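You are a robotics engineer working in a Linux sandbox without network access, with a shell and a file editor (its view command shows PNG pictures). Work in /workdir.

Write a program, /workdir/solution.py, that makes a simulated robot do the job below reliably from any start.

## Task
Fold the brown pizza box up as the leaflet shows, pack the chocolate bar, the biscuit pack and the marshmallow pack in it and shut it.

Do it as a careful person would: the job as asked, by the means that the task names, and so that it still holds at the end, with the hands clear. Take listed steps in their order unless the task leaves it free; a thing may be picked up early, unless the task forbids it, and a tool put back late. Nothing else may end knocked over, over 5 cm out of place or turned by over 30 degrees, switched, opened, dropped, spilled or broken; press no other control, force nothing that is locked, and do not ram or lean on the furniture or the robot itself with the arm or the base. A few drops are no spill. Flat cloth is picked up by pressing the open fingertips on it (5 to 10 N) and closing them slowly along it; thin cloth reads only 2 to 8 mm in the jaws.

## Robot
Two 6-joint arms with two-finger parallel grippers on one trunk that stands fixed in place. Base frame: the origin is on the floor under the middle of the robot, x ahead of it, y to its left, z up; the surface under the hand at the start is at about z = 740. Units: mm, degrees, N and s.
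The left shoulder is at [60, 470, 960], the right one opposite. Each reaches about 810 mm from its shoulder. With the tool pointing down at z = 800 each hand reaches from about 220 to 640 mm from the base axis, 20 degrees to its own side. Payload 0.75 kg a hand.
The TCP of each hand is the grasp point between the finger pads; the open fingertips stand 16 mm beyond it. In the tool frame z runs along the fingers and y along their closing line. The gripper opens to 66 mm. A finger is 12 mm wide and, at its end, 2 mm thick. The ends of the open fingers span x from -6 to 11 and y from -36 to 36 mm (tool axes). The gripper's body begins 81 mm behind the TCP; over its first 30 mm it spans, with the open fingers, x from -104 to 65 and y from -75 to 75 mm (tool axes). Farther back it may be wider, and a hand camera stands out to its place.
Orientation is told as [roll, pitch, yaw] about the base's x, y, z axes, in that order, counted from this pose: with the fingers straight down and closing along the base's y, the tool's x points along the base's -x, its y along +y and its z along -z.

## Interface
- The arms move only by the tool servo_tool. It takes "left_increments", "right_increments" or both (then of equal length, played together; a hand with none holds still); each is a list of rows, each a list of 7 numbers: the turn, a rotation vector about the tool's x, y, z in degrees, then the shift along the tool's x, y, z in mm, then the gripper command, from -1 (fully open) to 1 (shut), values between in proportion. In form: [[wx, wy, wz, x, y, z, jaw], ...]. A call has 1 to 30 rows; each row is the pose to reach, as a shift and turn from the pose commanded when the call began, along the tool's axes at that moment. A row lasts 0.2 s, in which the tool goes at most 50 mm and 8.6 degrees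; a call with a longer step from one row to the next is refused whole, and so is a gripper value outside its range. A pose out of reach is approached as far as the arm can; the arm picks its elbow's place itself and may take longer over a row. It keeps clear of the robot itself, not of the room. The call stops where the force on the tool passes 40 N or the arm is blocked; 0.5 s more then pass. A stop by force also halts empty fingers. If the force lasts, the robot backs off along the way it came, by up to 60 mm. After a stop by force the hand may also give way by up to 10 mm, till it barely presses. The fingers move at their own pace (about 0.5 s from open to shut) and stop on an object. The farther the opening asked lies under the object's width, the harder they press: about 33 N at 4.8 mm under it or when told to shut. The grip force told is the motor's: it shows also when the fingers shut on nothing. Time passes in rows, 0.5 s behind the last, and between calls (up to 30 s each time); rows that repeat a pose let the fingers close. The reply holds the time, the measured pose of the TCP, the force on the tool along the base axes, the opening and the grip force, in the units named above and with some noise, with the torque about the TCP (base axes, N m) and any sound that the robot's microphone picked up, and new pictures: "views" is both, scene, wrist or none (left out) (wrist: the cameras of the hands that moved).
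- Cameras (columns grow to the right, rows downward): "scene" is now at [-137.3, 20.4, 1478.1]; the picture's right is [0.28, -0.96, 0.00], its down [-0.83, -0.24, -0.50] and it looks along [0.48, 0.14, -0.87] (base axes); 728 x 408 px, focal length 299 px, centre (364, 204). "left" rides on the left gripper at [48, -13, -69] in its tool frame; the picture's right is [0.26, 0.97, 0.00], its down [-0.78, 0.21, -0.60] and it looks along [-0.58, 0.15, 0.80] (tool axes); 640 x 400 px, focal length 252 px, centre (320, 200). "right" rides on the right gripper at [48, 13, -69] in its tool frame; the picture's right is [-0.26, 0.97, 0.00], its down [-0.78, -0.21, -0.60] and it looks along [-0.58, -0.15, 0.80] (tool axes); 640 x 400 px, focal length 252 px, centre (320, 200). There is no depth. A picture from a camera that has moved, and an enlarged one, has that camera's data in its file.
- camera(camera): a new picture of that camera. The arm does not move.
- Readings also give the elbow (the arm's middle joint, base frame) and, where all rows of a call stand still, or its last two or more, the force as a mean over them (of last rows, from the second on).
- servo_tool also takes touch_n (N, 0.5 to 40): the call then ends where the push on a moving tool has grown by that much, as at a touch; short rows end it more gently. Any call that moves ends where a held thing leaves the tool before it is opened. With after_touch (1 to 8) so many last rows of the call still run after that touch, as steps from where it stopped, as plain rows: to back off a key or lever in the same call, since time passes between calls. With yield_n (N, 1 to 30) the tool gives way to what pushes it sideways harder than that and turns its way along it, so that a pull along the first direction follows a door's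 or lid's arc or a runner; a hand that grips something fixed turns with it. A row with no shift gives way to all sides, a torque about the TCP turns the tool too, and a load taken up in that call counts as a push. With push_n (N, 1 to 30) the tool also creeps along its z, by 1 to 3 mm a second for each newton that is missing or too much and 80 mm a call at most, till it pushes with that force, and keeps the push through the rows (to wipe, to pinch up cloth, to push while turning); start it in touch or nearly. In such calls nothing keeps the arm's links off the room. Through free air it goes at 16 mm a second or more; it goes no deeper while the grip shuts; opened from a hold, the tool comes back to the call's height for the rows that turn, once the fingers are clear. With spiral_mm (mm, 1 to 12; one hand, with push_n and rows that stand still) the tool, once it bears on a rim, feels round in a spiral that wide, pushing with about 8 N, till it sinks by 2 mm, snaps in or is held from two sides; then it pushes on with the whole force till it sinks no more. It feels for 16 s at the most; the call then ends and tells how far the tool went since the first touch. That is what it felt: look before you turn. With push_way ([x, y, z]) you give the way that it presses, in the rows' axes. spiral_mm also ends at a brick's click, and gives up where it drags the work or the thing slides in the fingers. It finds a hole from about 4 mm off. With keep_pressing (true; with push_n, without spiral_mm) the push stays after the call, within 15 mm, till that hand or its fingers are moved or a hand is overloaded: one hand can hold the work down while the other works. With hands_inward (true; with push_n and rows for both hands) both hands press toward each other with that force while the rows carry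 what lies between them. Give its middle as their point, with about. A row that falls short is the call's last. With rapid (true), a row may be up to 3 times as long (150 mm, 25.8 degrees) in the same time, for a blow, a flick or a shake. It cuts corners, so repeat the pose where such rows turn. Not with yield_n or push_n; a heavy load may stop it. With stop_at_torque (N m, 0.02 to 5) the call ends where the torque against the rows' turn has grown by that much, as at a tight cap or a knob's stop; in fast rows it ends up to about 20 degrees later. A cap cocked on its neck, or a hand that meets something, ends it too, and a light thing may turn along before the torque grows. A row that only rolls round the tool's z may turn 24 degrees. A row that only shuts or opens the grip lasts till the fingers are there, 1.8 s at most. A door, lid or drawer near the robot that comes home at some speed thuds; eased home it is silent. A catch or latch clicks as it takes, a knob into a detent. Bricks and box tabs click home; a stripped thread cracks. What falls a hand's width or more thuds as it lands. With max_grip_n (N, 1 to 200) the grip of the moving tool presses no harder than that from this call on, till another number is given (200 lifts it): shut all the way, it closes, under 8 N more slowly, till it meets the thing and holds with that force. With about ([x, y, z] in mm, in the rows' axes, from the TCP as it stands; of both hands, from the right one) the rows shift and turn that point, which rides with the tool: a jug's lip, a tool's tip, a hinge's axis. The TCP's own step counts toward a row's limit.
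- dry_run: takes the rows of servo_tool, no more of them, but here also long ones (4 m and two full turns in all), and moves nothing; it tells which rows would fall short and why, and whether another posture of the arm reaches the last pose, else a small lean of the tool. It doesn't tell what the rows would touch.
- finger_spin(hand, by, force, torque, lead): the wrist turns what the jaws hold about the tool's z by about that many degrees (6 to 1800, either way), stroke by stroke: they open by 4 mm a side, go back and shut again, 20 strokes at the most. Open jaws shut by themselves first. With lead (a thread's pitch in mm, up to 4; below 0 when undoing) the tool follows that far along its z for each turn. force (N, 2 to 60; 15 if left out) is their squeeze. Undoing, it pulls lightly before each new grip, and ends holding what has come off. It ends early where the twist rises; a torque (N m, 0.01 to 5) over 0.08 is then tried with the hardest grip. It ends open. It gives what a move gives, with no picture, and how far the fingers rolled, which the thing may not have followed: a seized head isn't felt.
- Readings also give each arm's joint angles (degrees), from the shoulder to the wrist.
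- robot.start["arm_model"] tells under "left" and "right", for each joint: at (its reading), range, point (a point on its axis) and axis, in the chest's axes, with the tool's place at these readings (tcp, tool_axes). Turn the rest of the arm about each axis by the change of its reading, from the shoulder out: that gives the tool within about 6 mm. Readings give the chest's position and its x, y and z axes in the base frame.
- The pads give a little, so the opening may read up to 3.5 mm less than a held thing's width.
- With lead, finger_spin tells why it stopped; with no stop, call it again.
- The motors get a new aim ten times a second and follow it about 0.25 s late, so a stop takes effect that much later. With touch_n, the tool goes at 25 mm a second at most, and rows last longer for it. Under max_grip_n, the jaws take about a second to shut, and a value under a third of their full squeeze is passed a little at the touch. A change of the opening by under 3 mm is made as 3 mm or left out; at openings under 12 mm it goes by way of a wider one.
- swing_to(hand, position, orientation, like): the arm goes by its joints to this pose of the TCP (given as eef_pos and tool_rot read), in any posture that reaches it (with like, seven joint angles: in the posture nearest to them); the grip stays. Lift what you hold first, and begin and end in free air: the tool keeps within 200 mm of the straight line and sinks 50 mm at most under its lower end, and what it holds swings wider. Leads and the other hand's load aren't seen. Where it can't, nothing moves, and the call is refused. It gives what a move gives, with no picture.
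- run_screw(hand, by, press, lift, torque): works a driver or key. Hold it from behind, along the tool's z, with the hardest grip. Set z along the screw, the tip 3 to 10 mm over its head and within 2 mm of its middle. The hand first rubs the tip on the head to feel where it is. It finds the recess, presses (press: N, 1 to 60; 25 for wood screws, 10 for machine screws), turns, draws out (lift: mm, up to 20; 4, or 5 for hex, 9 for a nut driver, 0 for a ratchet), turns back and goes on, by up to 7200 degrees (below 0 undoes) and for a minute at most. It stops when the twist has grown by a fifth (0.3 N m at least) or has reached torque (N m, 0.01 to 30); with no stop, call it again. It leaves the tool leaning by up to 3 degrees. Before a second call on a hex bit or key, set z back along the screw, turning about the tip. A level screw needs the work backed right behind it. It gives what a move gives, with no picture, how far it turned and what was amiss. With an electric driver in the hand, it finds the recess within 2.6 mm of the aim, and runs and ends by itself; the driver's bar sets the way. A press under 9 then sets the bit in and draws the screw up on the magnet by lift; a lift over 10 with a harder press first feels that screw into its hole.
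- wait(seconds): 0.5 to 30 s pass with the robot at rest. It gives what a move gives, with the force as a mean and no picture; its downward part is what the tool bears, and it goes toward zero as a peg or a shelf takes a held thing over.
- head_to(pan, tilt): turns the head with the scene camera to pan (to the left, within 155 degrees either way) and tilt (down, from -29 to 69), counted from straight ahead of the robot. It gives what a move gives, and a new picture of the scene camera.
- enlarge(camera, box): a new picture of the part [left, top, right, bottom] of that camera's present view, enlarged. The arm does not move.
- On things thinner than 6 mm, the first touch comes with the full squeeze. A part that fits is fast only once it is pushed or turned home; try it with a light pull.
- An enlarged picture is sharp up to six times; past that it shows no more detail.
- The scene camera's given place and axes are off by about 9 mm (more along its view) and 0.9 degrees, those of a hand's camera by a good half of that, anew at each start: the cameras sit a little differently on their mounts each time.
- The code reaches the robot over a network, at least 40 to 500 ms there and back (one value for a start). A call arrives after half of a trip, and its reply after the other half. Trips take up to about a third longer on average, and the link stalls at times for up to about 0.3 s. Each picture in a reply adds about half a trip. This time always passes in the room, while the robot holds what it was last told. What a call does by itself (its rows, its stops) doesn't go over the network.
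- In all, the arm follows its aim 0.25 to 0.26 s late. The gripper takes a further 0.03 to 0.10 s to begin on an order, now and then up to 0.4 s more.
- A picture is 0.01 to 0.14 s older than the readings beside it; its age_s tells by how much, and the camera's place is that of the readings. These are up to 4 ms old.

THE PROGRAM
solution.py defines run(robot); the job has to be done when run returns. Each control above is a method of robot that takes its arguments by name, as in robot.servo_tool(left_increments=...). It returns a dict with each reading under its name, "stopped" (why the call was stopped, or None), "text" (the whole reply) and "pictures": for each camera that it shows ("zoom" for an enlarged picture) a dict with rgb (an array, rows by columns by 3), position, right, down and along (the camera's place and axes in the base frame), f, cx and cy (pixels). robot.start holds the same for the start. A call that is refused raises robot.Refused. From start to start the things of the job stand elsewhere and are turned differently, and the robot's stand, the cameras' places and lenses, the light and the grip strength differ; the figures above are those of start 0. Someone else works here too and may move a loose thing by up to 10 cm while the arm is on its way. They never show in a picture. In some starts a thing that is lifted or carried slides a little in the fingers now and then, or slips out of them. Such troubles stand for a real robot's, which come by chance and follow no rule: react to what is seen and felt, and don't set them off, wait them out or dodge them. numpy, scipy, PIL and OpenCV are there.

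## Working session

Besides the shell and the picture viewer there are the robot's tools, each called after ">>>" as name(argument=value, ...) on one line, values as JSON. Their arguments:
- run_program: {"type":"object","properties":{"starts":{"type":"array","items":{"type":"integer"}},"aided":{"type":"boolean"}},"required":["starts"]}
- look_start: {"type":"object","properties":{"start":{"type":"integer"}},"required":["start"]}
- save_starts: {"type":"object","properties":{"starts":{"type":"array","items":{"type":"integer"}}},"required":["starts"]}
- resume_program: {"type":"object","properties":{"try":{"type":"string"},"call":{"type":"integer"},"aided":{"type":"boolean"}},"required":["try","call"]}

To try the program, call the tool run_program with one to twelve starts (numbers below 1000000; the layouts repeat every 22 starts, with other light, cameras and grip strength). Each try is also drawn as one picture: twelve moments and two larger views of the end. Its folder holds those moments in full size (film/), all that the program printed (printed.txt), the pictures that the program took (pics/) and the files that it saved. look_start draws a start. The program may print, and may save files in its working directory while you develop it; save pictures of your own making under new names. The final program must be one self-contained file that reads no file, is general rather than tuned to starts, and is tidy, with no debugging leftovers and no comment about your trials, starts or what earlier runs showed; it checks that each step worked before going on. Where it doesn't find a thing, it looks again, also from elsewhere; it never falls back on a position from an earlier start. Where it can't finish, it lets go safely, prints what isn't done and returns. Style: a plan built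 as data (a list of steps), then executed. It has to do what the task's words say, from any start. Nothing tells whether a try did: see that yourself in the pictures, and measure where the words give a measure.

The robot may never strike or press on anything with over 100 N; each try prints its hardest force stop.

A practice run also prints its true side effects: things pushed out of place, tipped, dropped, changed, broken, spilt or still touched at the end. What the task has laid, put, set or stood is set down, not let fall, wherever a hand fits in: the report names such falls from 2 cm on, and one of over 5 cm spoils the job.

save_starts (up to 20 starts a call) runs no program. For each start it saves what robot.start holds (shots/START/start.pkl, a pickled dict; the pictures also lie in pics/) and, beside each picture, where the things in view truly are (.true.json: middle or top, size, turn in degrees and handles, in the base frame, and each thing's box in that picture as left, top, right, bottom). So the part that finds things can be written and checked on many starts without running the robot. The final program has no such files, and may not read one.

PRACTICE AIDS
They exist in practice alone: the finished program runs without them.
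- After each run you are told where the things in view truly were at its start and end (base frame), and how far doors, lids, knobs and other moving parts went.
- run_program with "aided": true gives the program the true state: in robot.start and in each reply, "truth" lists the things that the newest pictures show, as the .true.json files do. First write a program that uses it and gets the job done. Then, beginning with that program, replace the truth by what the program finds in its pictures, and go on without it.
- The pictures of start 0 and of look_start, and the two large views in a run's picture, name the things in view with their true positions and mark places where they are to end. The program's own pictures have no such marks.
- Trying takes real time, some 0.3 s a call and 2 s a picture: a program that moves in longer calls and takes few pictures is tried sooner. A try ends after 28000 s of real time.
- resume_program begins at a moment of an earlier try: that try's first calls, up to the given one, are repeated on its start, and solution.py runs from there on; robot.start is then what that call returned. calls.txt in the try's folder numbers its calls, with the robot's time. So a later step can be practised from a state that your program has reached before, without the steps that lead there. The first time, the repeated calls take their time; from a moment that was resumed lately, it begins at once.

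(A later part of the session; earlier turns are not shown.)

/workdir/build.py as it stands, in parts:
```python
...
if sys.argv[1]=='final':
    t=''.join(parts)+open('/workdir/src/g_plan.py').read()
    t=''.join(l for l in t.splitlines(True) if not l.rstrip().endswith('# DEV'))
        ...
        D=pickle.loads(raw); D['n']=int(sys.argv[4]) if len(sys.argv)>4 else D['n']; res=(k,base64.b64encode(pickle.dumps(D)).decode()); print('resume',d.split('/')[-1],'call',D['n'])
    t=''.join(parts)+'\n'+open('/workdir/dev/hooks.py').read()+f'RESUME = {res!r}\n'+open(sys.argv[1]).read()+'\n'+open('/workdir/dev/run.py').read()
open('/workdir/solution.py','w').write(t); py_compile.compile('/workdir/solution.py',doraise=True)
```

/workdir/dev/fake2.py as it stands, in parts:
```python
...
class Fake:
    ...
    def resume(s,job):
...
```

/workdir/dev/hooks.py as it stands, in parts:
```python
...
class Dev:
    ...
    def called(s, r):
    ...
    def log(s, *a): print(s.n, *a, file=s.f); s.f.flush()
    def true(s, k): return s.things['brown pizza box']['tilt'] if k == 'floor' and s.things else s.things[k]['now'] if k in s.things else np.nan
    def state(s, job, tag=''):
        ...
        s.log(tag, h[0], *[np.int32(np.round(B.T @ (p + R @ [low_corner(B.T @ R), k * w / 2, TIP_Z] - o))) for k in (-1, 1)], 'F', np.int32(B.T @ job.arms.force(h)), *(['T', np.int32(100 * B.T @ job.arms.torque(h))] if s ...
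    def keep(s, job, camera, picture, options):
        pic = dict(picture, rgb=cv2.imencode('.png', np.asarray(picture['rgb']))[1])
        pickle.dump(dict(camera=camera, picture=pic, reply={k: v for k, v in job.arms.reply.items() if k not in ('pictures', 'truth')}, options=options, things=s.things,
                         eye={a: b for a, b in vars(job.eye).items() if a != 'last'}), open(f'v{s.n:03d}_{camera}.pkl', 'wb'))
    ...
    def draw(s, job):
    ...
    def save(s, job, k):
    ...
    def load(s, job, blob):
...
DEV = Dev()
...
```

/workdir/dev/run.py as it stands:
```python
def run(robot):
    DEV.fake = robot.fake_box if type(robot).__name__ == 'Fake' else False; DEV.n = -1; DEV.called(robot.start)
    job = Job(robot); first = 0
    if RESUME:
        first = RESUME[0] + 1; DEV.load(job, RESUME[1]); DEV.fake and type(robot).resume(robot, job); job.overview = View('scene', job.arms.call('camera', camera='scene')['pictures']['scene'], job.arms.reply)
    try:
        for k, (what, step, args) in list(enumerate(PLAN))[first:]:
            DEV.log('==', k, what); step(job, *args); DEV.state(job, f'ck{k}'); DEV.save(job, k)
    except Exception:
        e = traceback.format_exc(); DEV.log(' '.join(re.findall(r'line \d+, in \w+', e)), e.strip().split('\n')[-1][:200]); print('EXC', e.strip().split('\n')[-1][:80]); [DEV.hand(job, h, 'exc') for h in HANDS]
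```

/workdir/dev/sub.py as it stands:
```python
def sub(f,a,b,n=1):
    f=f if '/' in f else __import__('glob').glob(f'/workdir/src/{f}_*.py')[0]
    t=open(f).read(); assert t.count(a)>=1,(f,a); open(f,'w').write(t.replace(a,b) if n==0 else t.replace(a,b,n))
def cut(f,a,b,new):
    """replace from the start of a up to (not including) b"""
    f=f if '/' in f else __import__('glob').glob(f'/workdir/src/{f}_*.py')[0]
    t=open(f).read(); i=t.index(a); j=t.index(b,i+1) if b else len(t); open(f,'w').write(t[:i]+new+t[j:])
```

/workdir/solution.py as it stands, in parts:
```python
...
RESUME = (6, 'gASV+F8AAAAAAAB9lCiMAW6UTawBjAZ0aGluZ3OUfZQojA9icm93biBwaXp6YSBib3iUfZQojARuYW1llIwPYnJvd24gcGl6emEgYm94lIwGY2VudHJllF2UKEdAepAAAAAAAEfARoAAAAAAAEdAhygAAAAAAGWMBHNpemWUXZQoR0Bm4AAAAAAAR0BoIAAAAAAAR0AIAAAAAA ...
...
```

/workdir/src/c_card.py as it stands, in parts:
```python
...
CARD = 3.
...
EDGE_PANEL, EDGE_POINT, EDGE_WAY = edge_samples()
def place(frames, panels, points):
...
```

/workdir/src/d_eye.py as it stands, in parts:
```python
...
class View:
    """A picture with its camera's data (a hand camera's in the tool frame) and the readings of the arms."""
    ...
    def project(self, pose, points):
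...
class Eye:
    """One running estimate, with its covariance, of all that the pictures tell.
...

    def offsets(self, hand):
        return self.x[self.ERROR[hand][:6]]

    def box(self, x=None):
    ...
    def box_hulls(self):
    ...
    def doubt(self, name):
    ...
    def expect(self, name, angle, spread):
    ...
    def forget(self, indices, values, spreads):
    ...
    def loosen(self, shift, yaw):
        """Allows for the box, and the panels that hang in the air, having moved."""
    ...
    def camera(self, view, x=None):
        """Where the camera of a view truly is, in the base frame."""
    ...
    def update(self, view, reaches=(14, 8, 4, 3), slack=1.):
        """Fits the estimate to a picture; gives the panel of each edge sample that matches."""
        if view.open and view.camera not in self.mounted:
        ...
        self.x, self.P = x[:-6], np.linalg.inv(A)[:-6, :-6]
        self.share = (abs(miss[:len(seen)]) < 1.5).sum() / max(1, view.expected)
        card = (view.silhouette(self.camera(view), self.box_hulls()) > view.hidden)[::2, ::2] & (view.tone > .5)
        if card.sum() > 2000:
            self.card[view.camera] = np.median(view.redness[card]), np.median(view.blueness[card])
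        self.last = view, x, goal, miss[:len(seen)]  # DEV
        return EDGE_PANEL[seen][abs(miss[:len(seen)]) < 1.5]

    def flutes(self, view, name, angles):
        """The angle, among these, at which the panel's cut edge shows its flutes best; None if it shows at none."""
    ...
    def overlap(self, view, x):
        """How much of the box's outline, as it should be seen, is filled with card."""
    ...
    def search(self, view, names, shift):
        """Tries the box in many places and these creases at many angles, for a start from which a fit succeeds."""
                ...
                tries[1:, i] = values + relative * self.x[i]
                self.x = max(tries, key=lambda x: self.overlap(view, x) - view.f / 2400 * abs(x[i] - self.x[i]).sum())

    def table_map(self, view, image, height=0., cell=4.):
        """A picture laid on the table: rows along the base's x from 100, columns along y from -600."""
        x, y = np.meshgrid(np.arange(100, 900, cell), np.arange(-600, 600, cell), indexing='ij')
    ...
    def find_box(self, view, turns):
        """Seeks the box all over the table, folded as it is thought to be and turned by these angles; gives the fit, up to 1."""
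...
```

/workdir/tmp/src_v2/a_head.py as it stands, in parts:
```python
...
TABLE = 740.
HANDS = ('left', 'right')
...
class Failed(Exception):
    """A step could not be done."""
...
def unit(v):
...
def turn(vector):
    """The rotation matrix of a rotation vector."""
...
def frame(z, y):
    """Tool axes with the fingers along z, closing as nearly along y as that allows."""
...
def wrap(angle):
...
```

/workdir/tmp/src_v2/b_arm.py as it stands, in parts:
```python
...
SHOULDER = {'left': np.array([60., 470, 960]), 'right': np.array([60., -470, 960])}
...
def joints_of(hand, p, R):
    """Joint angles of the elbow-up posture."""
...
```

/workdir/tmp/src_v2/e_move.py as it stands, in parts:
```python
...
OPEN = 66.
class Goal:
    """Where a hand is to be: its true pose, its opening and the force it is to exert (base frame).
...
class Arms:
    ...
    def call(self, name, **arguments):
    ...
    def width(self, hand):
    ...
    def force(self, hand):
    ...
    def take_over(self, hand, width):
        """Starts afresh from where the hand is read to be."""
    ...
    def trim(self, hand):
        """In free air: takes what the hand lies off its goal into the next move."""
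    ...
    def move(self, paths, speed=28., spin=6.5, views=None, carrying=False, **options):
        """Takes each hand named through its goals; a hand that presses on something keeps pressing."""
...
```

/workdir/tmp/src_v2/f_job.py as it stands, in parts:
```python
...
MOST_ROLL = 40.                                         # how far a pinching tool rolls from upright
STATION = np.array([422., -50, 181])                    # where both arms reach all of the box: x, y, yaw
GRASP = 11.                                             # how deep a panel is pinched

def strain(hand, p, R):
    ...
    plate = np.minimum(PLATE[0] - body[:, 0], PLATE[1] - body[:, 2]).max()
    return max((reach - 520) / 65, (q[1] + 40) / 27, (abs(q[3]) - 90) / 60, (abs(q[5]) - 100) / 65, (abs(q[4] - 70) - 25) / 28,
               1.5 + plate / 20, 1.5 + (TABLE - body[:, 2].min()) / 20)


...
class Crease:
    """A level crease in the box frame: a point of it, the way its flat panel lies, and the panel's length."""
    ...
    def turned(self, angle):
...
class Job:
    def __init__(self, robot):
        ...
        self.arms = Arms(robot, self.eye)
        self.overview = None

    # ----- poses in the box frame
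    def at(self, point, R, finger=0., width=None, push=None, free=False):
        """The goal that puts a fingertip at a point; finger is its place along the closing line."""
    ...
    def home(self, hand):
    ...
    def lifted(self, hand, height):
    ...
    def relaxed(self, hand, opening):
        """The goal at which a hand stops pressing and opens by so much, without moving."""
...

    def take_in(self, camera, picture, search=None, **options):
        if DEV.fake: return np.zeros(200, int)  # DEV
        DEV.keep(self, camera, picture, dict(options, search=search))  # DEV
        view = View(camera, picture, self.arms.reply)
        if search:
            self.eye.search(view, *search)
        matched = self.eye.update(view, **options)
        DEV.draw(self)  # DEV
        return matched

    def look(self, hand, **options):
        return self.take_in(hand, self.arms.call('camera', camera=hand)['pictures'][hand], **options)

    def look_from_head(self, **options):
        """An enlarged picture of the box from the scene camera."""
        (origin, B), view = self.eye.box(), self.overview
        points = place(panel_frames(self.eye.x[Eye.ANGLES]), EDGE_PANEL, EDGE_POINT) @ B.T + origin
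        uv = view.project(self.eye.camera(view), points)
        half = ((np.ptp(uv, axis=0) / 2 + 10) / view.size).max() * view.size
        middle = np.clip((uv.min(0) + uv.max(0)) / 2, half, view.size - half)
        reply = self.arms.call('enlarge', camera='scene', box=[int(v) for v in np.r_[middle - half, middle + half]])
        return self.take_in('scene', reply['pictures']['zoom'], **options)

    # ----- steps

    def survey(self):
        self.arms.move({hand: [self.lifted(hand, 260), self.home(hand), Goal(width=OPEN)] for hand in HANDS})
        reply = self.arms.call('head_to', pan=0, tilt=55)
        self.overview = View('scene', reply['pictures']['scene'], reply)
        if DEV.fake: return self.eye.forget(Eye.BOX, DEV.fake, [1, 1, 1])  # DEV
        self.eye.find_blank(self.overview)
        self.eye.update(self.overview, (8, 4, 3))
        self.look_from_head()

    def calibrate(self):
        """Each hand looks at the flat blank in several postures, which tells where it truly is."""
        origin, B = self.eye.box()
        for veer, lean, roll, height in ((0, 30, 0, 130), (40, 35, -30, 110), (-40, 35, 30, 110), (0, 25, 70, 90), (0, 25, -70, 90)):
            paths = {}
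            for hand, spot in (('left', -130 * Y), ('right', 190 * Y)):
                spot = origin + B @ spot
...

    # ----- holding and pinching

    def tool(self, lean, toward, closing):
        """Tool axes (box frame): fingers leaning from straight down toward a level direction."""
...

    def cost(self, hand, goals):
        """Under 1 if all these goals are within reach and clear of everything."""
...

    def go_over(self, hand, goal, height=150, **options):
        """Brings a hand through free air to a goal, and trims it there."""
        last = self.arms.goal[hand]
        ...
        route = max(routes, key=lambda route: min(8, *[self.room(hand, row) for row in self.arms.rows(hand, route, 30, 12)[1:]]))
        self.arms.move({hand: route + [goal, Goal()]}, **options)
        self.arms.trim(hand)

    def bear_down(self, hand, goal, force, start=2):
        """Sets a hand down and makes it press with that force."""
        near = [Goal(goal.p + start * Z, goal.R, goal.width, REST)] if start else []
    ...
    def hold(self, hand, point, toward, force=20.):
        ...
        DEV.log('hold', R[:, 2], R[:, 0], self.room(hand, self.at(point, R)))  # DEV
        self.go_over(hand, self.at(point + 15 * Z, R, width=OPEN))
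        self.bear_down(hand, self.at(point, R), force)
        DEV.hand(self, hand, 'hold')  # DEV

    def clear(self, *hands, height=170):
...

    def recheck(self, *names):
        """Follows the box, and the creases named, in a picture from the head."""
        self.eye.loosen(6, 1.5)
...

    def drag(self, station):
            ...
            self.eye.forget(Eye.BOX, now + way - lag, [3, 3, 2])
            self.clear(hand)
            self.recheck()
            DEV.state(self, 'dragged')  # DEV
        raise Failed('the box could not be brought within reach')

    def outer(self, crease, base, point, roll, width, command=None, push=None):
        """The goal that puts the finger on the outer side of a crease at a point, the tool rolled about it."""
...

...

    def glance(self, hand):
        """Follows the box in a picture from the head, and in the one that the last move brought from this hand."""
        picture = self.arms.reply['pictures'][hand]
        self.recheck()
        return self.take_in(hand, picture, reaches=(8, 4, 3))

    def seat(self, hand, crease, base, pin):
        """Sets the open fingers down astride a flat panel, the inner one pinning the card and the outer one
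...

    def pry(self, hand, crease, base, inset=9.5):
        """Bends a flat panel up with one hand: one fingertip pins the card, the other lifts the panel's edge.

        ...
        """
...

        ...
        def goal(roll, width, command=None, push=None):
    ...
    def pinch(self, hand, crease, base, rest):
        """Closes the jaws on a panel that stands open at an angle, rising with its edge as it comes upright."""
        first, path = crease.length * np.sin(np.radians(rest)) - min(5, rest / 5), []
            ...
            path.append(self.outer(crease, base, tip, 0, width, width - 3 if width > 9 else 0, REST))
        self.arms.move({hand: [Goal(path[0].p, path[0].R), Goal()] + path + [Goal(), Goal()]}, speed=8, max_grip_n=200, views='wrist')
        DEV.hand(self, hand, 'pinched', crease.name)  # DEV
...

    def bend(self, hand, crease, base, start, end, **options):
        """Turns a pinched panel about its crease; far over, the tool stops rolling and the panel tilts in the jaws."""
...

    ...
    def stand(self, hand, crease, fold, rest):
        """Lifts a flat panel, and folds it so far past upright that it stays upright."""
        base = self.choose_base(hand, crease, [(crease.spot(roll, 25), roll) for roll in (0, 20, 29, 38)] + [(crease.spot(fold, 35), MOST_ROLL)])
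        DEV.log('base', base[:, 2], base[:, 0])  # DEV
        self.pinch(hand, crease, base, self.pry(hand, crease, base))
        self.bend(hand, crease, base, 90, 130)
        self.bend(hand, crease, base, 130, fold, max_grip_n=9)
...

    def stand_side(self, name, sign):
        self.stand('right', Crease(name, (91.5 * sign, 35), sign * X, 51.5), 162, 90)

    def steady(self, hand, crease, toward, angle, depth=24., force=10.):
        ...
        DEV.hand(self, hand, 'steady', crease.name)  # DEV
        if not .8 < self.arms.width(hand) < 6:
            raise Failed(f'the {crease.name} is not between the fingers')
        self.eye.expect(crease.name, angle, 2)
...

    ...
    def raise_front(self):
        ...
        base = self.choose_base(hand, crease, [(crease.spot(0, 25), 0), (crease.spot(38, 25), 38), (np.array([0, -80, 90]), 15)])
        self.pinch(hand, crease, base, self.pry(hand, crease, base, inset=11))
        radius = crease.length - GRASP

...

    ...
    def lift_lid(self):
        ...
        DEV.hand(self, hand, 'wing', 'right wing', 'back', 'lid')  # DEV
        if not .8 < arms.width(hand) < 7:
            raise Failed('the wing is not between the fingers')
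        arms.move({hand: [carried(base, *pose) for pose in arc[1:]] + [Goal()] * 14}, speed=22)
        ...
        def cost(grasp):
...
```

```bash
cd /workdir && cat > tmp/ed1.py <<'E'
import sys; sys.path.insert(0,'dev')
from sub import *
# ---- eye
sub('d','''    def offsets(self, hand):''','''    def state(self):
        return self.x.copy(), self.P.copy(), set(self.mounted)

    def restore(self, state):
        self.x, self.P, self.mounted = (part.copy() for part in state)

    def offsets(self, hand):''')
sub('d','''gives the panel of each edge sample that matches."""''','''gives the share of the box's outline that matches."""''')
sub('d','''        self.share = (abs(miss[:len(seen)]) < 1.5).sum() / max(1, view.expected)
''','''        share = (abs(miss[:len(seen)]) < 1.5).sum() / max(10, view.expected)
        self.share = share  # DEV
''')
sub('d','''        if card.sum() > 2000:''','''        if share > .4 and card.sum() > 2000:''')
sub('d','''        return EDGE_PANEL[seen][abs(miss[:len(seen)]) < 1.5]
''','''        return share
''')
sub('d','''                self.x = max(tries, key=lambda x: self.overlap(view, x) - view.f / 2400 * abs(x[i] - self.x[i]).sum())
''','''                self.x = max(tries, key=lambda x: self.overlap(view, x) - view.f / 2400 * abs(x[i] - self.x[i]).sum())
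        for name in names:
            self.expect(name, self.angle(name), max(5, self.doubt(name)))
''')
# ---- job: looking
cut('f','    def take_in(','    # ----- holding and pinching','''    def take_in(self, camera, picture, search=None, **options):
        """Fits the estimate to a picture; gives the share of the box's outline that matches."""
        if DEV.fake: return 1  # DEV
        DEV.keep(self, camera, picture, dict(options, search=search))  # DEV
        self.view = View(camera, picture, self.arms.reply)
        if search:
            self.eye.search(self.view, *search)
        share = self.eye.update(self.view, **options)
        DEV.draw(self)  # DEV
        return share

    def turn_head(self, pan, tilt):
        reply = self.arms.call('head_to', pan=pan, tilt=tilt)
        self.overview = View('scene', reply['pictures']['scene'], reply)

    def zoom(self, points):
        """An enlarged picture from the head of the part of the room around these points."""
        view = self.overview
        uv = view.project(self.eye.camera(view), points)
        half = min(.49, ((np.ptp(uv, axis=0) / 2 + 10) / view.size).max()) * view.size
        middle = np.clip((uv.min(0) + uv.max(0)) / 2, half, view.size - half)
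        return self.arms.call('enlarge', camera='scene', box=[int(v) for v in np.r_[middle - half, middle + half]])['pictures']['zoom']

    def look_from_head(self, names, shift):
        picture = self.zoom(np.vstack(self.eye.box_hulls()))
        return self.take_in('scene', picture, names and (names, shift), reaches=(24, 14, 8, 4, 3))

    def seek_box(self, turns, names, before, share=0.):
        """Seeks the box all over the table, if need be with the head turned otherwise, for a better fit than it has."""
        best = share, self.eye.state()
        for pan, tilt in HEAD:
            self.eye.restore(before)
            self.turn_head(pan, tilt)
            self.eye.find_box(self.overview, turns)
            share = self.look_from_head([*self.eye.limp, *names], 12)
            DEV.state(self, 'sought')  # DEV
            if share > best[0]:
                best = share, self.eye.state()
            if best[0] > .45:
                return self.eye.restore(best[1])
        self.eye.restore(before)
        raise Failed('the box is not to be seen')

    def recheck(self, *names):
        """Follows the box, and the creases named, in a picture from the head; gives how far it has moved."""
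        before, pose = self.eye.state(), self.eye.x[Eye.BOX]
        self.eye.loosen(6, 1.5)
        share = self.look_from_head(names, 24)
        if share < .6:
            self.seek_box(np.arange(-45, 46, 3), names, before, share)
        return np.linalg.norm((self.eye.x[Eye.BOX] - pose) * [1, 1, 3])

    def glance(self, hand):
        """Follows the box in a picture from the head, and in the one that the last move brought from this hand."""
        picture = self.arms.reply['pictures'][hand]
        if self.recheck() > 25:
            raise Failed('the box has moved')
        before = self.eye.state()
        if self.take_in(hand, picture, reaches=(8, 4, 3)) < .45:
            DEV.log('poor hand fit', round(self.eye.share, 2))  # DEV
            self.eye.restore(before)

    def gauge(self, name, low=40, high=130):
        """The angle of a standing panel, by its cut edge in the last picture; where that does not show, the estimate."""
        if DEV.fake: return self.eye.angle(name)  # DEV
        angle = self.eye.flutes(self.view, name, np.arange(low, high, 1.))
        DEV.log('gauge', name, angle and round(angle, 1), round(self.eye.ripple.max(), 2), round(self.eye.angle(name), 1), DEV.true(name))  # DEV
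        if angle is not None:
            self.eye.expect(name, angle, 3)
        return self.eye.angle(name)

    # ----- getting ready

    def survey(self):
        """Finds the flat blank."""
        self.arms.move({hand: [self.lifted(hand, 260), self.home(hand), Goal(width=OPEN)] for hand in HANDS})
        if DEV.fake: return self.turn_head(0, 55), self.eye.forget(Eye.BOX, DEV.fake, [1, 1, 1])  # DEV
        self.eye.x[Eye.BOX] = STATION
        self.seek_box(np.arange(-180, 180, 3), [], self.eye.state())

    def calibrate(self):
        """Each hand looks at the flat blank in several postures, which tells where it truly is."""
        (origin, B), before, shares = self.eye.box(), self.eye.state(), {hand: [] for hand in HANDS}
        for veer, lean, roll, height in ((0, 30, 0, 130), (40, 35, -30, 110), (-40, 35, 30, 110), (0, 25, 70, 90), (0, 25, -70, 90)):
            paths = {}
            for hand, spot in (('left', -130 * Y), ('right', 190 * Y)):
                spot = origin + B @ spot
                toward = turn(Z * veer) @ unit((spot - SHOULDER[hand]) * [1, 1, 0])
                R = turn(np.cross(toward, Z) * lean) @ frame(-Z, np.cross(Z, toward)) @ turn(Z * roll)
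                sight = R @ [-.3, 0, 1]
                paths[hand] = [Goal(spot + sight * height / sight[2] * [.5, .5, 1], R, OPEN, free=True), Goal()]
            pictures = self.arms.move(paths, views='wrist')['pictures']
            for hand in HANDS:
                reaches = (14, 8, 4, 3) if shares[hand] else (36, 24, 14, 8, 4, 3)
                shares[hand].append(self.take_in(hand, pictures[hand], reaches=reaches))
        self.clear(*HANDS, height=200)
        DEV.log(*[(np.int32(100 * np.array(shares[hand])), self.eye.x[Eye.ERROR[hand]]) for hand in HANDS])  # DEV
        if min(np.sort(shares[hand])[1] for hand in HANDS) < .5 or self.recheck() > 5:
            self.eye.restore(before)
            raise Failed("the hands' pictures do not agree with the head's")

''')
cut('f','    def recheck(self, *names):\n        """Follows the box, and the creases named, in a picture from the head."""','    def outer(','''    def withdraw(self):
        """Lets go of whatever is held or pressed, and takes both hands clear."""
        arms = self.arms
        for hand in HANDS:
            arms.take_over(hand, min(OPEN, arms.width(hand)))
            p, R = arms.pose(hand)
            if p[2] < TABLE + 220:
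                arms.attempt({hand: [Goal(), self.relaxed(hand, 16), Goal(), Goal(), Goal(p - 30 * R[:, 2] + 40 * Z)]}, speed=14)
        arms.attempt({hand: [self.lifted(hand, 200), self.home(hand), Goal(width=OPEN)] for hand in HANDS})
        for hand in HANDS:
            arms.trim(hand)

    def drag(self, slack):
        """Slides the box to the station, unless it is that near, with two fingertips pressed on its floor."""
        arms, point = self.arms, np.array([0, 20, CARD])
        for stroke in range(6):
            now = self.eye.x[Eye.BOX]
            way = np.r_[STATION[:2] - now[:2], wrap(STATION[2] - now[2])]
            if (abs(way) < np.array(slack) * (1 if stroke > 2 else .7 if stroke else 1)).all():
                return
            way[2] = np.clip(way[2], -25, 25)

            def along(goal, u):
                origin, T = self.eye.box()[0], turn(Z * way[2] * u)
                return Goal(origin + u * np.r_[way[:2], 0] + T @ (goal.p - origin), T @ goal.R)
            choices = [(hand, self.tool(lean, toward, s * X)) for hand, toward in (('right', -Y), ('left', Y))
                       for lean in (0, 10, 20, 30) for s in (1, -1)]
            hand, R = min(choices, key=lambda c: 1 + c[1][2, 2] + self.cost(c[0], [along(self.at(point, c[1]), u) for u in (0, 1)]))
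            self.go_over(hand, self.at(point + 15 * Z, R, width=OPEN), check=True)
            self.bear_down(hand, self.at(point, R), 10)
            DEV.hand(self, hand, 'drag')  # DEV
            start, end = arms.goal[hand], along(Goal(*arms.pose(hand)), 1)
            path = [along(start, u) for u in (.25, .5, .75, 1)]
            for _ in range(3):
                moving = arms.attempt({hand: path + [Goal(), Goal()]}, speed=7, spin=2)
                lag = (end.p - arms.pose(hand)[0]) * [1, 1, 0]
                DEV.log('dragged', way, lag, arms.force(hand))  # DEV
                if not moving or np.linalg.norm(lag) < 3:
                    break
                path = [Goal(arms.goal[hand].p + lag)]
            arms.move({hand: [self.relaxed(hand, 0), Goal(), self.lifted(hand, 60)]})
            self.eye.forget(Eye.BOX, now + way - lag, [3, 3, 2])
            self.clear(hand)
            arms.trim(hand)
            self.recheck()
            DEV.state(self, 'dragged')  # DEV
        raise Failed('the box could not be brought within reach')

''')
cut('f','    def glance(self, hand):\n        """Follows the box in a picture from the head, and in the one that the last move brought from this hand."""\n        picture = self.arms.reply[\'pictures\'][hand]\n        self.recheck()\n','    def seat(','')
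sub('f','''    def go_over(self, hand, goal, height=150, **options):
        """Brings a hand through free air to a goal, and trims it there."""''','''    def go_over(self, hand, goal, height=150, check=False, **options):
        """Brings a hand through free air to a goal and trims it there; with check, sees that the box is still in place."""''')
sub('f','''        self.arms.move({hand: route + [goal, Goal()]}, **options)
        self.arms.trim(hand)
''','''        self.arms.move({hand: route + [goal, Goal()]}, **options)
        self.arms.trim(hand)
        if check and self.recheck() > 25:
            raise Failed('the box has moved')
''')
sub('f','''        self.go_over(hand, self.at(point + 15 * Z, R, width=OPEN))
        self.bear_down(hand, self.at(point, R), force)''','''        self.go_over(hand, self.at(point + 15 * Z, R, width=OPEN), check=True)
        self.bear_down(hand, self.at(point, R), force)''')
sub('f','''GRASP = 11. ''','''HEAD = (0, 55), (18, 52), (-15, 60)                     # pan and tilt from which the head looks, in turn
GRASP = 11. ''')
sub('f',"        self.overview = None\n","        self.overview = self.view = None\n")
# ---- take / stand
cut('f','        self.arms.move({hand: [Goal(path[0].p, path[0].R), Goal()] + path','    def bend(','''        self.arms.move({hand: [Goal(path[0].p, path[0].R), Goal()] + path + [Goal(), Goal()]}, speed=8, max_grip_n=200)
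        DEV.hand(self, hand, 'pinched', crease.name)  # DEV
        return self.holds_card(hand)

    def holds_card(self, hand):
        return .8 < self.arms.width(hand) < 9

    def take(self, hand, crease, base, inset=9.5):
        """Gets the edge of a panel between the fingers, upright; one that lies flat is first bent up."""
        rest = min(90, self.eye.angle(crease.name))
        for _ in range(4):
            if rest < 25:
                rest = self.pry(hand, crease, base, inset)
            else:
                self.go_over(hand, self.at(crease.spot(rest, crease.length) + 25 * Z, base, width=OPEN), views='wrist')
                self.glance(hand)
            if self.pinch(hand, crease, base, rest):
                return
            self.arms.move({hand: [self.relaxed(hand, 20), Goal(), self.lifted(hand, 100)]})
            self.eye.expect(crease.name, min(rest, 10), 10)
            self.recheck(crease.name)
            rest = min(90, self.eye.angle(crease.name))
        raise Failed(f'the {crease.name} is not between the fingers')

''')
sub('f',"        self.pinch(hand, crease, base, self.pry(hand, crease, base))\n","        self.take(hand, crease, base)\n",0)
sub('f',"        self.pinch(hand, crease, base, self.pry(hand, crease, base, inset=11))\n","        self.take(hand, crease, base, inset=11)\n")
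sub('f',"    def pry(self, hand, crease, base, inset=9.5):","    def pry(self, hand, crease, base, inset):")
sub('f','''        """Closes the jaws on a panel that stands open at an angle, rising with its edge as it comes upright."""''','''        """Closes the jaws on a panel that stands open at an angle, rising with its edge; tells whether they hold it."""''')
sub('f',"        if not .8 < self.arms.width(hand) < 6:\n","        if not self.holds_card(hand):\n")
sub('f',"        if not .8 < arms.width(hand) < 7:\n","        if not self.holds_card(hand):\n")
sub('f','''        self.clear(hand)
        self.recheck()

    def stand_side''','''        self.clear(hand)
        self.arms.trim(hand)
        self.recheck()
        self.gauge(crease.name)

    def stand_side''')
open('src/g_plan.py','w').write('''

# ------------------------------------------------------------------------------------------- the plan

CLOSE, NEAR = (12, 25, 4), (35, 40, 12)                 # how near its station the box has to be: x, y, yaw
TRIES = 4
# Each step: what it does, how near its station the box is brought first (None: left where it is), action, arguments.
PLAN = [
    ('find the blank', None, Job.survey, ()),
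    ('find where the hands truly are', None, Job.calibrate, ()),
    ('stand the right side up', CLOSE, Job.stand_side, ('right side', 1)),
    ('stand the left side up', CLOSE, Job.stand_side, ('left side', -1)),
    ('fold the front ears in', CLOSE, Job.fold_ears, (-1,)),
    ('fold the back ears in', CLOSE, Job.fold_ears, (1,)),
    ('raise the front wall', CLOSE, Job.raise_front, ()),
    ('roll the inner wall over and lock its tabs', None, Job.roll_inner, ()),
    ('crease the back wall and fold the flap', CLOSE, Job.raise_back, ()),
    ('fold the left wing', CLOSE, Job.stand_wing, ('left wing', -1)),
    ('fold the right wing', CLOSE, Job.stand_wing, ('right wing', 1)),
    ('raise the back wall', NEAR, Job.lift_lid, ()),
    ('pack the chocolate bar', NEAR, Job.pack, ('chocolate bar', -38, -38)),
    ('pack the biscuit pack', None, Job.pack, ('biscuit pack', 22, -14)),
    ('pack the marshmallow pack', None, Job.pack, ('marshmallow pack', 43, 43)),
    ('swing the lid over', None, Job.swing_lid, (62,)),
    ('tuck the flap in and shut the lid', None, Job.tuck_flap, ())]


def perform(robot, job, words, slack, action, arguments):
    """Does a step; after a failure the hands withdraw, the box is looked at anew and the step begins again."""
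    for attempt in range(TRIES):
        try:
            if attempt and job.overview:
                job.recheck(*job.eye.limp)
            if slack:
                job.drag(slack)
            action(job, *arguments)
            return True
        except (Failed, robot.Refused) as trouble:
            print(f'{words}: {trouble}')
            DEV.trouble(job)  # DEV
            job.withdraw()
    return False


def run(robot):
    job = Job(robot)
    for k, step in enumerate(PLAN):
        if not perform(robot, job, *step):
            print('Not done:', '; '.join(words for words, *_ in PLAN[k:]))
            return
    print('The box is folded, packed and shut.')
''')
sub('/workdir/build.py',"t=''.join(parts)+'\\n'+open('/workdir/dev/hooks.py')","t=''.join(parts)+open('/workdir/src/g_plan.py').read()+'\\n'+open('/workdir/dev/hooks.py')")
open('dev/run.py','w').write('''def run(robot):
    DEV.fake = robot.fake_box if type(robot).__name__ == 'Fake' else False; DEV.n = -1; DEV.called(robot.start)
    job = Job(robot); first = 0
    if DEV.fake: DEV.things = robot.things
    if RESUME:
        first = RESUME[0] + 1; DEV.load(job, RESUME[1]); DEV.fake and type(robot).resume(robot, job); job.overview = View('scene', job.arms.call('camera', camera='scene')['pictures']['scene'], job.arms.reply)
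    try:
        for k, step in list(enumerate(PLAN))[first:]:
            DEV.log('==', k, step[0], 't', job.arms.reply['time_s'])
            if not perform(robot, job, *step): DEV.log('GAVE UP'); break
            DEV.state(job, f'ck{k}'); DEV.save(job, k)
    except Exception:
        DEV.trouble(job); print('EXC', traceback.format_exc().strip().split('\\n')[-1][:80])
    DEV.log('END t', job.arms.reply['time_s'])
''')
sub('/workdir/dev/hooks.py',"    def keep(s,","    def trouble(s, job):\n        e = traceback.format_exc(); s.log('TROUBLE', ' '.join(re.findall(r'line \\d+, in (\\w+)', e)), e.strip().split('\\n')[-1][:200]); [s.hand(job, h, 'exc') for h in HANDS]; s.state(job)\n    def keep(s,")
E
python3 tmp/ed1.py && echo "" > dev/all.py && python3 build.py dev/all.py && time python3 dev/fake2.py all
```

```text
start 0 calls 359 pics 136 s 597 3r:plate 4r:plate 5r:plate 6r:plate 50r:far601 52r:sh 6
start 1 calls 359 pics 136 s 595 50r:far601 52r:sh 2
start 2 calls 358 pics 136 s 595 50r:far601 52r:sh 2
start 3 calls 358 pics 136 s 595 50r:far601 52r:sh 2
start 4 calls 360 pics 136 s 596 50r:far601 52r:sh 2
start 5 calls 358 pics 136 s 595 3r:plate 4r:plate 5r:plate 6r:plate 50r:far601 52r:sh 6
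start 6 calls 358 pics 136 s 596 5r:plate 6r:plate 50r:far601 52r:sh 4
start 7 calls 359 pics 136 s 593 50r:far601 52r:sh 298l:roll-0,33,-180 3
start 8 calls 358 pics 136 s 594 3r:plate 4r:plate 5r:plate 6r:plate 7r:plate 8r:pitch,plate 9r:plate 298l:roll-2,44,-176 315l:far682,sh,STEP 316l:far679,sh 317l:far679,sh 318l:far662 12
start 9 calls 359 pics 136 s 596 50r:far601 52r:sh 2
start 10 calls 358 pics 136 s 590 4l:plate 5l:plate 50r:far601 52r:sh 4
start 11 calls 358 pics 136 s 592 50r:far601 52r:sh 2
start 12 calls 358 pics 136 s 597 50r:far601 52r:sh 314l:far605 317l:far605 4
start 13 calls 357 pics 136 s 591 50r:far601 52r:sh 2
start 14 calls 359 pics 136 s 595 50r:far601 52r:sh 2
start 15 calls 358 pics 136 s 596 50r:far601 52r:sh 314l:far662,STEP 315l:far657,sh 316l:far657,sh 317l:far623 318l:far612 320l:far615,sh 322l:far615,sh 323l:far624 10
start 16 calls 358 pics 136 s 595 1r:far602 50r:far601 52r:sh 3
start 17 calls 358 pics 136 s 592 50r:far601 52r:sh 2
start 18 calls 358 pics 136 s 593 50r:far601 52r:sh 2
start 19 calls 365 pics 138 s 609 5r:plate 6r:plate 57r:far601 59r:sh 4
start 20 calls 358 pics 136 s 595 50r:far601 52r:sh 2
start 21 calls 358 pics 136 s 596 50r:far601 52r:sh 314l:far632,sh 315l:far628,sh 316l:far629,sh 317l:far634 6
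real	4m25.785s
user	4m25.567s
sys	0m0.223s
```

```bash
cd /workdir && python3 dev/fake2.py 14 >/dev/null; grep -n -E "==|base|seat" tmp/log.txt | sed -n 1,14p | cut -c1-150; python3 - <<'E'
import json,numpy as np
for n in range(22):
    d={}
    for c in ['scene','left','right']:
        for x in json.load(open(f'/workdir/shots/{n}/pics/000_{c}.true.json'))['things']: d[x['name']]=x
    f=lambda k:(int(d[k]['centre'][0]),int(d[k]['centre'][1]),int(d[k]['yaw']%(360 if 'box' in k else 180))) if k in d else None
    lk=[k for k in d if 'leaf' in k]
    print(n,f('brown pizza box'),f('chocolate bar'),f('biscuit pack'),f('marshmallow pack'),[f(k) for k in lk], [k for k in d if 'pizza' not in k and 'pack' not in k and 'choc' not in k and 'leaf' not in k])
E
```

```text
1:0 == 0 find the blank t 0.0
3:2 == 1 find where the hands truly are t 0.0
6:9 == 2 stand the right side up t 0.0
10:16 base [ 0.  -0.3 -0.9] [ 0.  -0.9  0.3]
12:30 seat 2.5 -20 r [148  35   6] [82 35  3] F [0 0 0] w 66.0 g 10 rs nan
24:49 == 3 stand the left side up t 0.0
25:49 base [ 0.  -0.3 -1. ] [ 0.   1.  -0.3]
27:63 seat 2.5 -20 r [-148   35    6] [-82  35   3] F [0 0 0] w 66.0 g 10 ls nan
39:82 == 4 fold the front ears in t 0.0
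49:113 == 5 fold the back ears in t 0.0
59:143 == 6 raise the front wall t 0.0
63:160 seat 2.5 -20 l [   0 -143    3] [   0 -209    6] F [0 0 0] w 66.0 g 10 inner nan
71:167 == 7 roll the inner wall over and lock its tabs t 0.0
79:181 == 8 crease the back wall and fold the flap t 0.0
0 (374, -32, 157) (315, 269, 124) (423, 298, 111) (528, 350, 77) [] []
1 (362, -20, 183) (323, 336, 59) (520, 216, 3) (592, 326, 46) [] []
2 (416, -28, 167) (250, 296, 106) (335, 285, 78) (497, 266, 111) [] []
3 (472, -42, 180) (362, 315, 119) (511, 312, 88) (621, 256, 51) [] []
4 (418, -15, 182) (315, 324, 135) (441, 355, 83) (556, 320, 75) [] []
5 (372, -40, 157) (275, 259, 72) (449, 408, 99) (431, 251, 173) [] []
6 (389, -4, 165) (344, 293, 112) (452, 337, 95) (551, 293, 95) [] []
7 (466, -68, 181) (562, 355, 2) (369, 295, 0) (568, 227, 166) [] []
8 (353, -161, 155) (606, 248, 9) (466, 71, 145) (650, 111, 70) [] []
9 (386, -4, 172) (321, 344, 24) (450, 285, 92) (565, 338, 79) [] []
10 (385, -90, 203) (308, 230, 177) (371, 362, 27) (451, 258, 176) [] []
11 (438, -28, 166) (262, 233, 106) (394, 261, 70) (570, 267, 161) [] []
12 (370, -39, 187) (311, 282, 112) (531, 270, 97) (622, 261, 76) [] []
13 (470, -28, 198) (381, 236, 3) (485, 260, 88) (606, 256, 144) [] []
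14 (388, -53, 184) (351, 333, 80) (461, 275, 65) (577, 292, 71) [] []
15 (450, -85, 195) (369, 263, 92) (543, 279, 73) (685, 267, 78) [] []
16 (392, -30, 186) (338, 309, 94) (448, 266, 98) (586, 280, 36) [] []
17 (379, -68, 191) (324, 289, 125) (474, 273, 67) (650, 206, 102) [] []
18 (403, -93, 165) (339, 286, 55) (578, 252, 89) (480, 368, 14) [] []
19 (412, -27, 146) (323, 265, 82) (432, 344, 132) (599, 239, 146) [] []
20 (461, 6, 160) (343, 273, 101) (470, 279, 45) (623, 298, 15) [] []
21 (443, -88, 201) (395, 243, 85) (465, 300, 93) (670, 276, 84) [] []
```

```bash
cd /workdir && cat > tmp/t1.py <<'E'
import sys; sys.path.insert(0,'dev')
from off import *
import pickle
class R: start=pickle.load(open('shots/14/start.pkl','rb'))
job=Job(R); job.eye.x[Eye.BOX]=STATION
for h in HANDS: job.arms.goal[h]=job.home(h)
job.eye.expect('right side',95,1)
crease=Crease('left side', (-91.5, 35), -X, 51.5); along=np.cross(Z,crease.out)
poses=[(crease.spot(roll, 25), roll) for roll in (0, 20, 29, 38)] + [(crease.spot(162, 35), MOST_ROLL)]+[(crease.spot(0,25)+130*Z,0)]
for hand in HANDS:
  for lean in range(-45,46,10):
    for s in (1,-1):
        Rr=job.tool(lean,along,s*crease.out); gs=[job.at(p,crease.turned(r)@Rr) for p,r in poses]
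        c=[round(job.cost(hand,[g]),2) for g in gs]
        if max(c)<1.4: print(hand,lean,s,np.array(c)*10,np.int32(joints_of(hand,gs[0].p,gs[0].R)),np.int32(joints_of(hand,gs[3].p,gs[3].R)))
E
python3 tmp/t1.py
```

```text
right 15 1 [10.2  5.   8.1 11.9 10.  12.1] [ 35 -13  29  13  66 119] [ 44 -32  74 -54  15 177]
right 15 -1 [10.6  5.   7.9 10.3  9.9 12.6] [ 35 -12  27  13  67 -59] [ 44 -32  73 -53  16  -3]
right 35 1 [ 7.3  7.2 10.5 11.3 12.   5.9] [ 29 -20  48  40  51  94] [ 36 -33  82 128  13 -12]
right 35 -1 [ 7.4  7.2 10.6 11.5 12.1  6.3] [ 29 -20  47  40  51 -84] [ 36 -33  82 128  12 168]
right 45 1 [11.2 11.8 12.  12.2 13.6  5. ] [ 26 -19  53  56  49  79] [ 31 -30  82 121  26  -8]
right 45 -1 [ 8.2  8.   9.1 11.  11.1  5. ] [ 26 -20  53  56  50 -99] [ 32 -31  83 122  26 171]
```

```bash
cd /workdir && ./L 051 170 | grep -E "base|bent|held|excess|ck" | head -24; sed -i 's/job.eye.x\[Eye.BOX\]=STATION/job.eye.x[Eye.BOX]=[float(v) for v in sys.argv[1:4]]/; s/(-91.5, 35)/(-91.5, float(sys.argv[4]))/; s/range(-45,46,10)/range(-45,46,5)/; s/<1.4/<1.15/' tmp/t1.py; python3 tmp/t1.py 388 -53 184 35; echo; python3 tmp/t1.py 422 -50 181 60; echo;  python3 tmp/t1.py 415 -60 181 60
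```

```text
32 bent 130 r [62 37 31] [61 37 30] F [4 3 2] w 2.0 g 32.0 rs 127.9
34 bent 162 r [55 37 23] [50 37 19] F [8 8 26] w 5.6 g 10.1 rs 144.6
35 excess 7.3 r [55 37 23] [50 37 19] F [8 8 26] w 5.6 g 10.1 rs 145.2
37 excess 4.5 r [53 37 20] [48 37 16] F [3 6 27] w 5.6 g 10.4 rs 148.8
39 excess 2.3 r [51 37 18] [46 37 14] F [1 2 27] w 6.2 g 10.1 rs 152.4
41 excess -1.4 r [50 37 14] [44 37 9] F [-4 -2 23] w 7.2 g 11.1 rs 159.1
43 held r [49 37 12] [43 38 7] F [-3 -3 22] w 7.5 g 10.9 rs 161.8 rfe -76.4 lfe 0.1
45 bent 125 r [68 35 33] [66 35 31] F [-4 -3 0] w 2.5 g 7.7 rs 124.9
47 bent 96 r [89 34 39] [87 34 39] F [-2 -2 -1] w 1.8 g 31.7 rs 97.0
50 ck2 box [389. -58.5 183.6] 0.96 [386.0, -55.0, 742.0] 184.0 0 rs 96~0/96 rfe -42~0/-42 rbe -43~0/-43 ls 1~0/1
70 bent 130 r [-64 37 29] [-62 37 28] F [-1 -1 1] w 2.0 g 31.9 ls 128.0
72 bent 162 r [-59 37 22] [-56 37 20] F [0 2 22] w 4.0 g 10.8 ls 141.0
73 excess 6.9 r [-59 37 22] [-56 37 20] F [0 2 22] w 4.0 g 10.8 ls 141.4
75 excess 5.0 r [-57 38 20] [-53 38 17] F [-2 -2 22] w 4.9 g 10.9 ls 145.0
77 excess 3.5 r [-56 37 19] [-51 37 15] F [-3 -1 22] w 5.9 g 11.3 ls 148.0
79 excess 2.7 r [-56 37 18] [-51 37 14] F [-4 -1 25] w 6.4 g 10.6 ls 149.6
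81 excess 1.8 r [-55 38 17] [-49 38 13] F [-5 -4 26] w 7.0 g 10.8 ls 151.5
83 excess -0.6 r [-53 37 15] [-47 37 10] F [-5 -4 27] w 8.3 g 11.4 ls 156.2
85 held r [-52 37 11] [-44 38 5] F [-4 -2 27] w 10.1 g 10.7 ls 162.4 rfe -42.1 lfe -78.2
87 bent 125 r [-66 36 29] [-64 36 28] F [0 0 0] w 2.5 g 6.6 ls 125.1
89 bent 96 r [-87 36 40] [-85 36 40] F [0 1 0] w 1.8 g 31.8 ls 94.0
92 ck3 box [369.3 -67.5 181.4] 0.9 [367.0, -64.0, 742.0] 182.0 0 rs 96~0/96 rfe -42~0/-42 rbe -42~0/-42 ls 94~0/94 lfe -43~0/-43 lbe -43~0/-43
right 10 -1 [ 8.8  5.   6.9  8.6  9.3 10.9] [ 39 -17  35   8  66 -58] [ 48 -34  77 -58  20   2]
right 15 1 [ 7.3  5.4  9.5 11.4 10.1  8.8] [ 37 -20  42  14  60 116] [  46  -35   81  -67   13 -170]
right 15 -1 [ 7.5  5.2  9.3 11.2 10.   9.2] [ 37 -19  41  14  60 -62] [ 46 -35  80 -65  13   7]
right 40 1 [ 5.8  6.3  8.2  7.9 10.7  5. ] [ 29 -24  59  51  48  81] [ 35 -34  89 129  22 -16]
right 40 -1 [ 5.8  6.4  9.3  9.8 10.4  5. ] [ 29 -24  59  51  48 -97] [ 36 -35  89 129  22 163]
right 45 -1 [ 8.2  8.  10.2 10.2 11.1  5. ] [  28  -23   61   59   48 -105] [ 34 -33  88 125  29 166]

right 15 -1 [ 8.5  5.   9.  11.4 10.4 10.5] [ 33 -17  36  14  63 -63] [ 42 -34  78 -60  13   1]
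right 35 1 [ 6.5  7.  10.  10.3 11.3  5. ] [ 26 -22  53  42  50  90] [ 33 -34  86 129  16 -14]
right 40 -1 [ 6.5  5.9  8.7 10.5  9.7  5. ] [ 25 -22  55  49  50 -96] [ 31 -34  86 124  22 168]
right 45 -1 [ 8.2  8.7  9.7 10.7 11.3  5. ] [  24  -22   57   57   50 -103] [ 29 -32  86 121  28 169]

right 10 -1 [ 8.3  5.   7.4  9.2  9.3 10.4] [ 34 -18  37   9  65 -59] [ 43 -35  79 -60  19   2]
right 35 1 [ 5.7  7.2  9.9  9.8 11.4  5. ] [ 26 -24  57  43  49  88] [ 32 -36  89 132  17 -18]
right 40 -1 [ 5.8  6.   9.4 10.   9.8  5. ] [ 25 -24  59  50  49 -98] [ 31 -35  89 127  23 165]
right 45 -1 [ 8.2  8.7 10.2 10.3 11.3  5. ] [  23  -23   61   58   49 -106] [ 28 -33  89 123  30 166]
```

```bash
cd /workdir && cat > tmp/ed2.py <<'E'
import sys; sys.path.insert(0,'dev')
from sub import *
sub('f',"                spot = origin + B @ spot\n","                spot = np.maximum(origin + B @ spot, [STATION[0], -np.inf, 0])\n")
sub('f',"Crease(name, (91.5 * sign, 35), sign * X, 51.5), 162, 90)","Crease(name, (91.5 * sign, 46 - 11 * sign), sign * X, 51.5), 162, 90)")
sub('f',"for roll in (0, 20, 29, 38)] + [(crease.spot(fold, 35), MOST_ROLL)])","for roll in (0, 20, 29, 38)]\n                                + [(crease.spot(fold, 35), MOST_ROLL), (crease.spot(0, 25) + 130 * Z, 0)])")
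E
python3 tmp/ed2.py && echo "PLAN = PLAN[:4]" > dev/x1.py && python3 build.py dev/x1.py && python3 dev/fake2.py 0 8 10 14 19; grep base tmp/log.txt
```

```text
start 0 calls 82 pics 31 s 125 65r:roll118,21,176 69r:roll112,21,-174 2
start 8 calls 82 pics 31 s 127 65r:roll121,21,174 69r:roll114,20,-175 78r:roll112,20,-173 3
start 10 calls 82 pics 31 s 125 65r:roll118,21,176 69r:roll112,21,-174 2
start 14 calls 82 pics 31 s 124 65r:roll118,21,176 69r:roll112,21,-174 2
start 19 calls 89 pics 33 s 140 72r:roll118,21,176 76r:roll112,21,-174 2
23 base [ 0.  -0.3 -0.9] [ 0.  -0.9  0.3]
56 base [ 0.  -0.6 -0.8] [ 0.   0.8 -0.6]
```

```bash
cd /workdir && sed -i 's|(abs(q\[5\]) - 100) / 65|(abs(q[5]) - 110) / 45|' src/f_job.py && python3 build.py dev/x1.py && python3 dev/fake2.py 0 8 14 19; grep base tmp/log.txt
```

```text
start 0 calls 82 pics 31 s 125  
start 8 calls 82 pics 31 s 127  
start 14 calls 82 pics 31 s 124  
start 19 calls 89 pics 33 s 140  
23 base [ 0.  -0.3 -0.9] [ 0.  -0.9  0.3]
56 base [ 0.  -0.3 -1. ] [ 0.   1.  -0.3]
```

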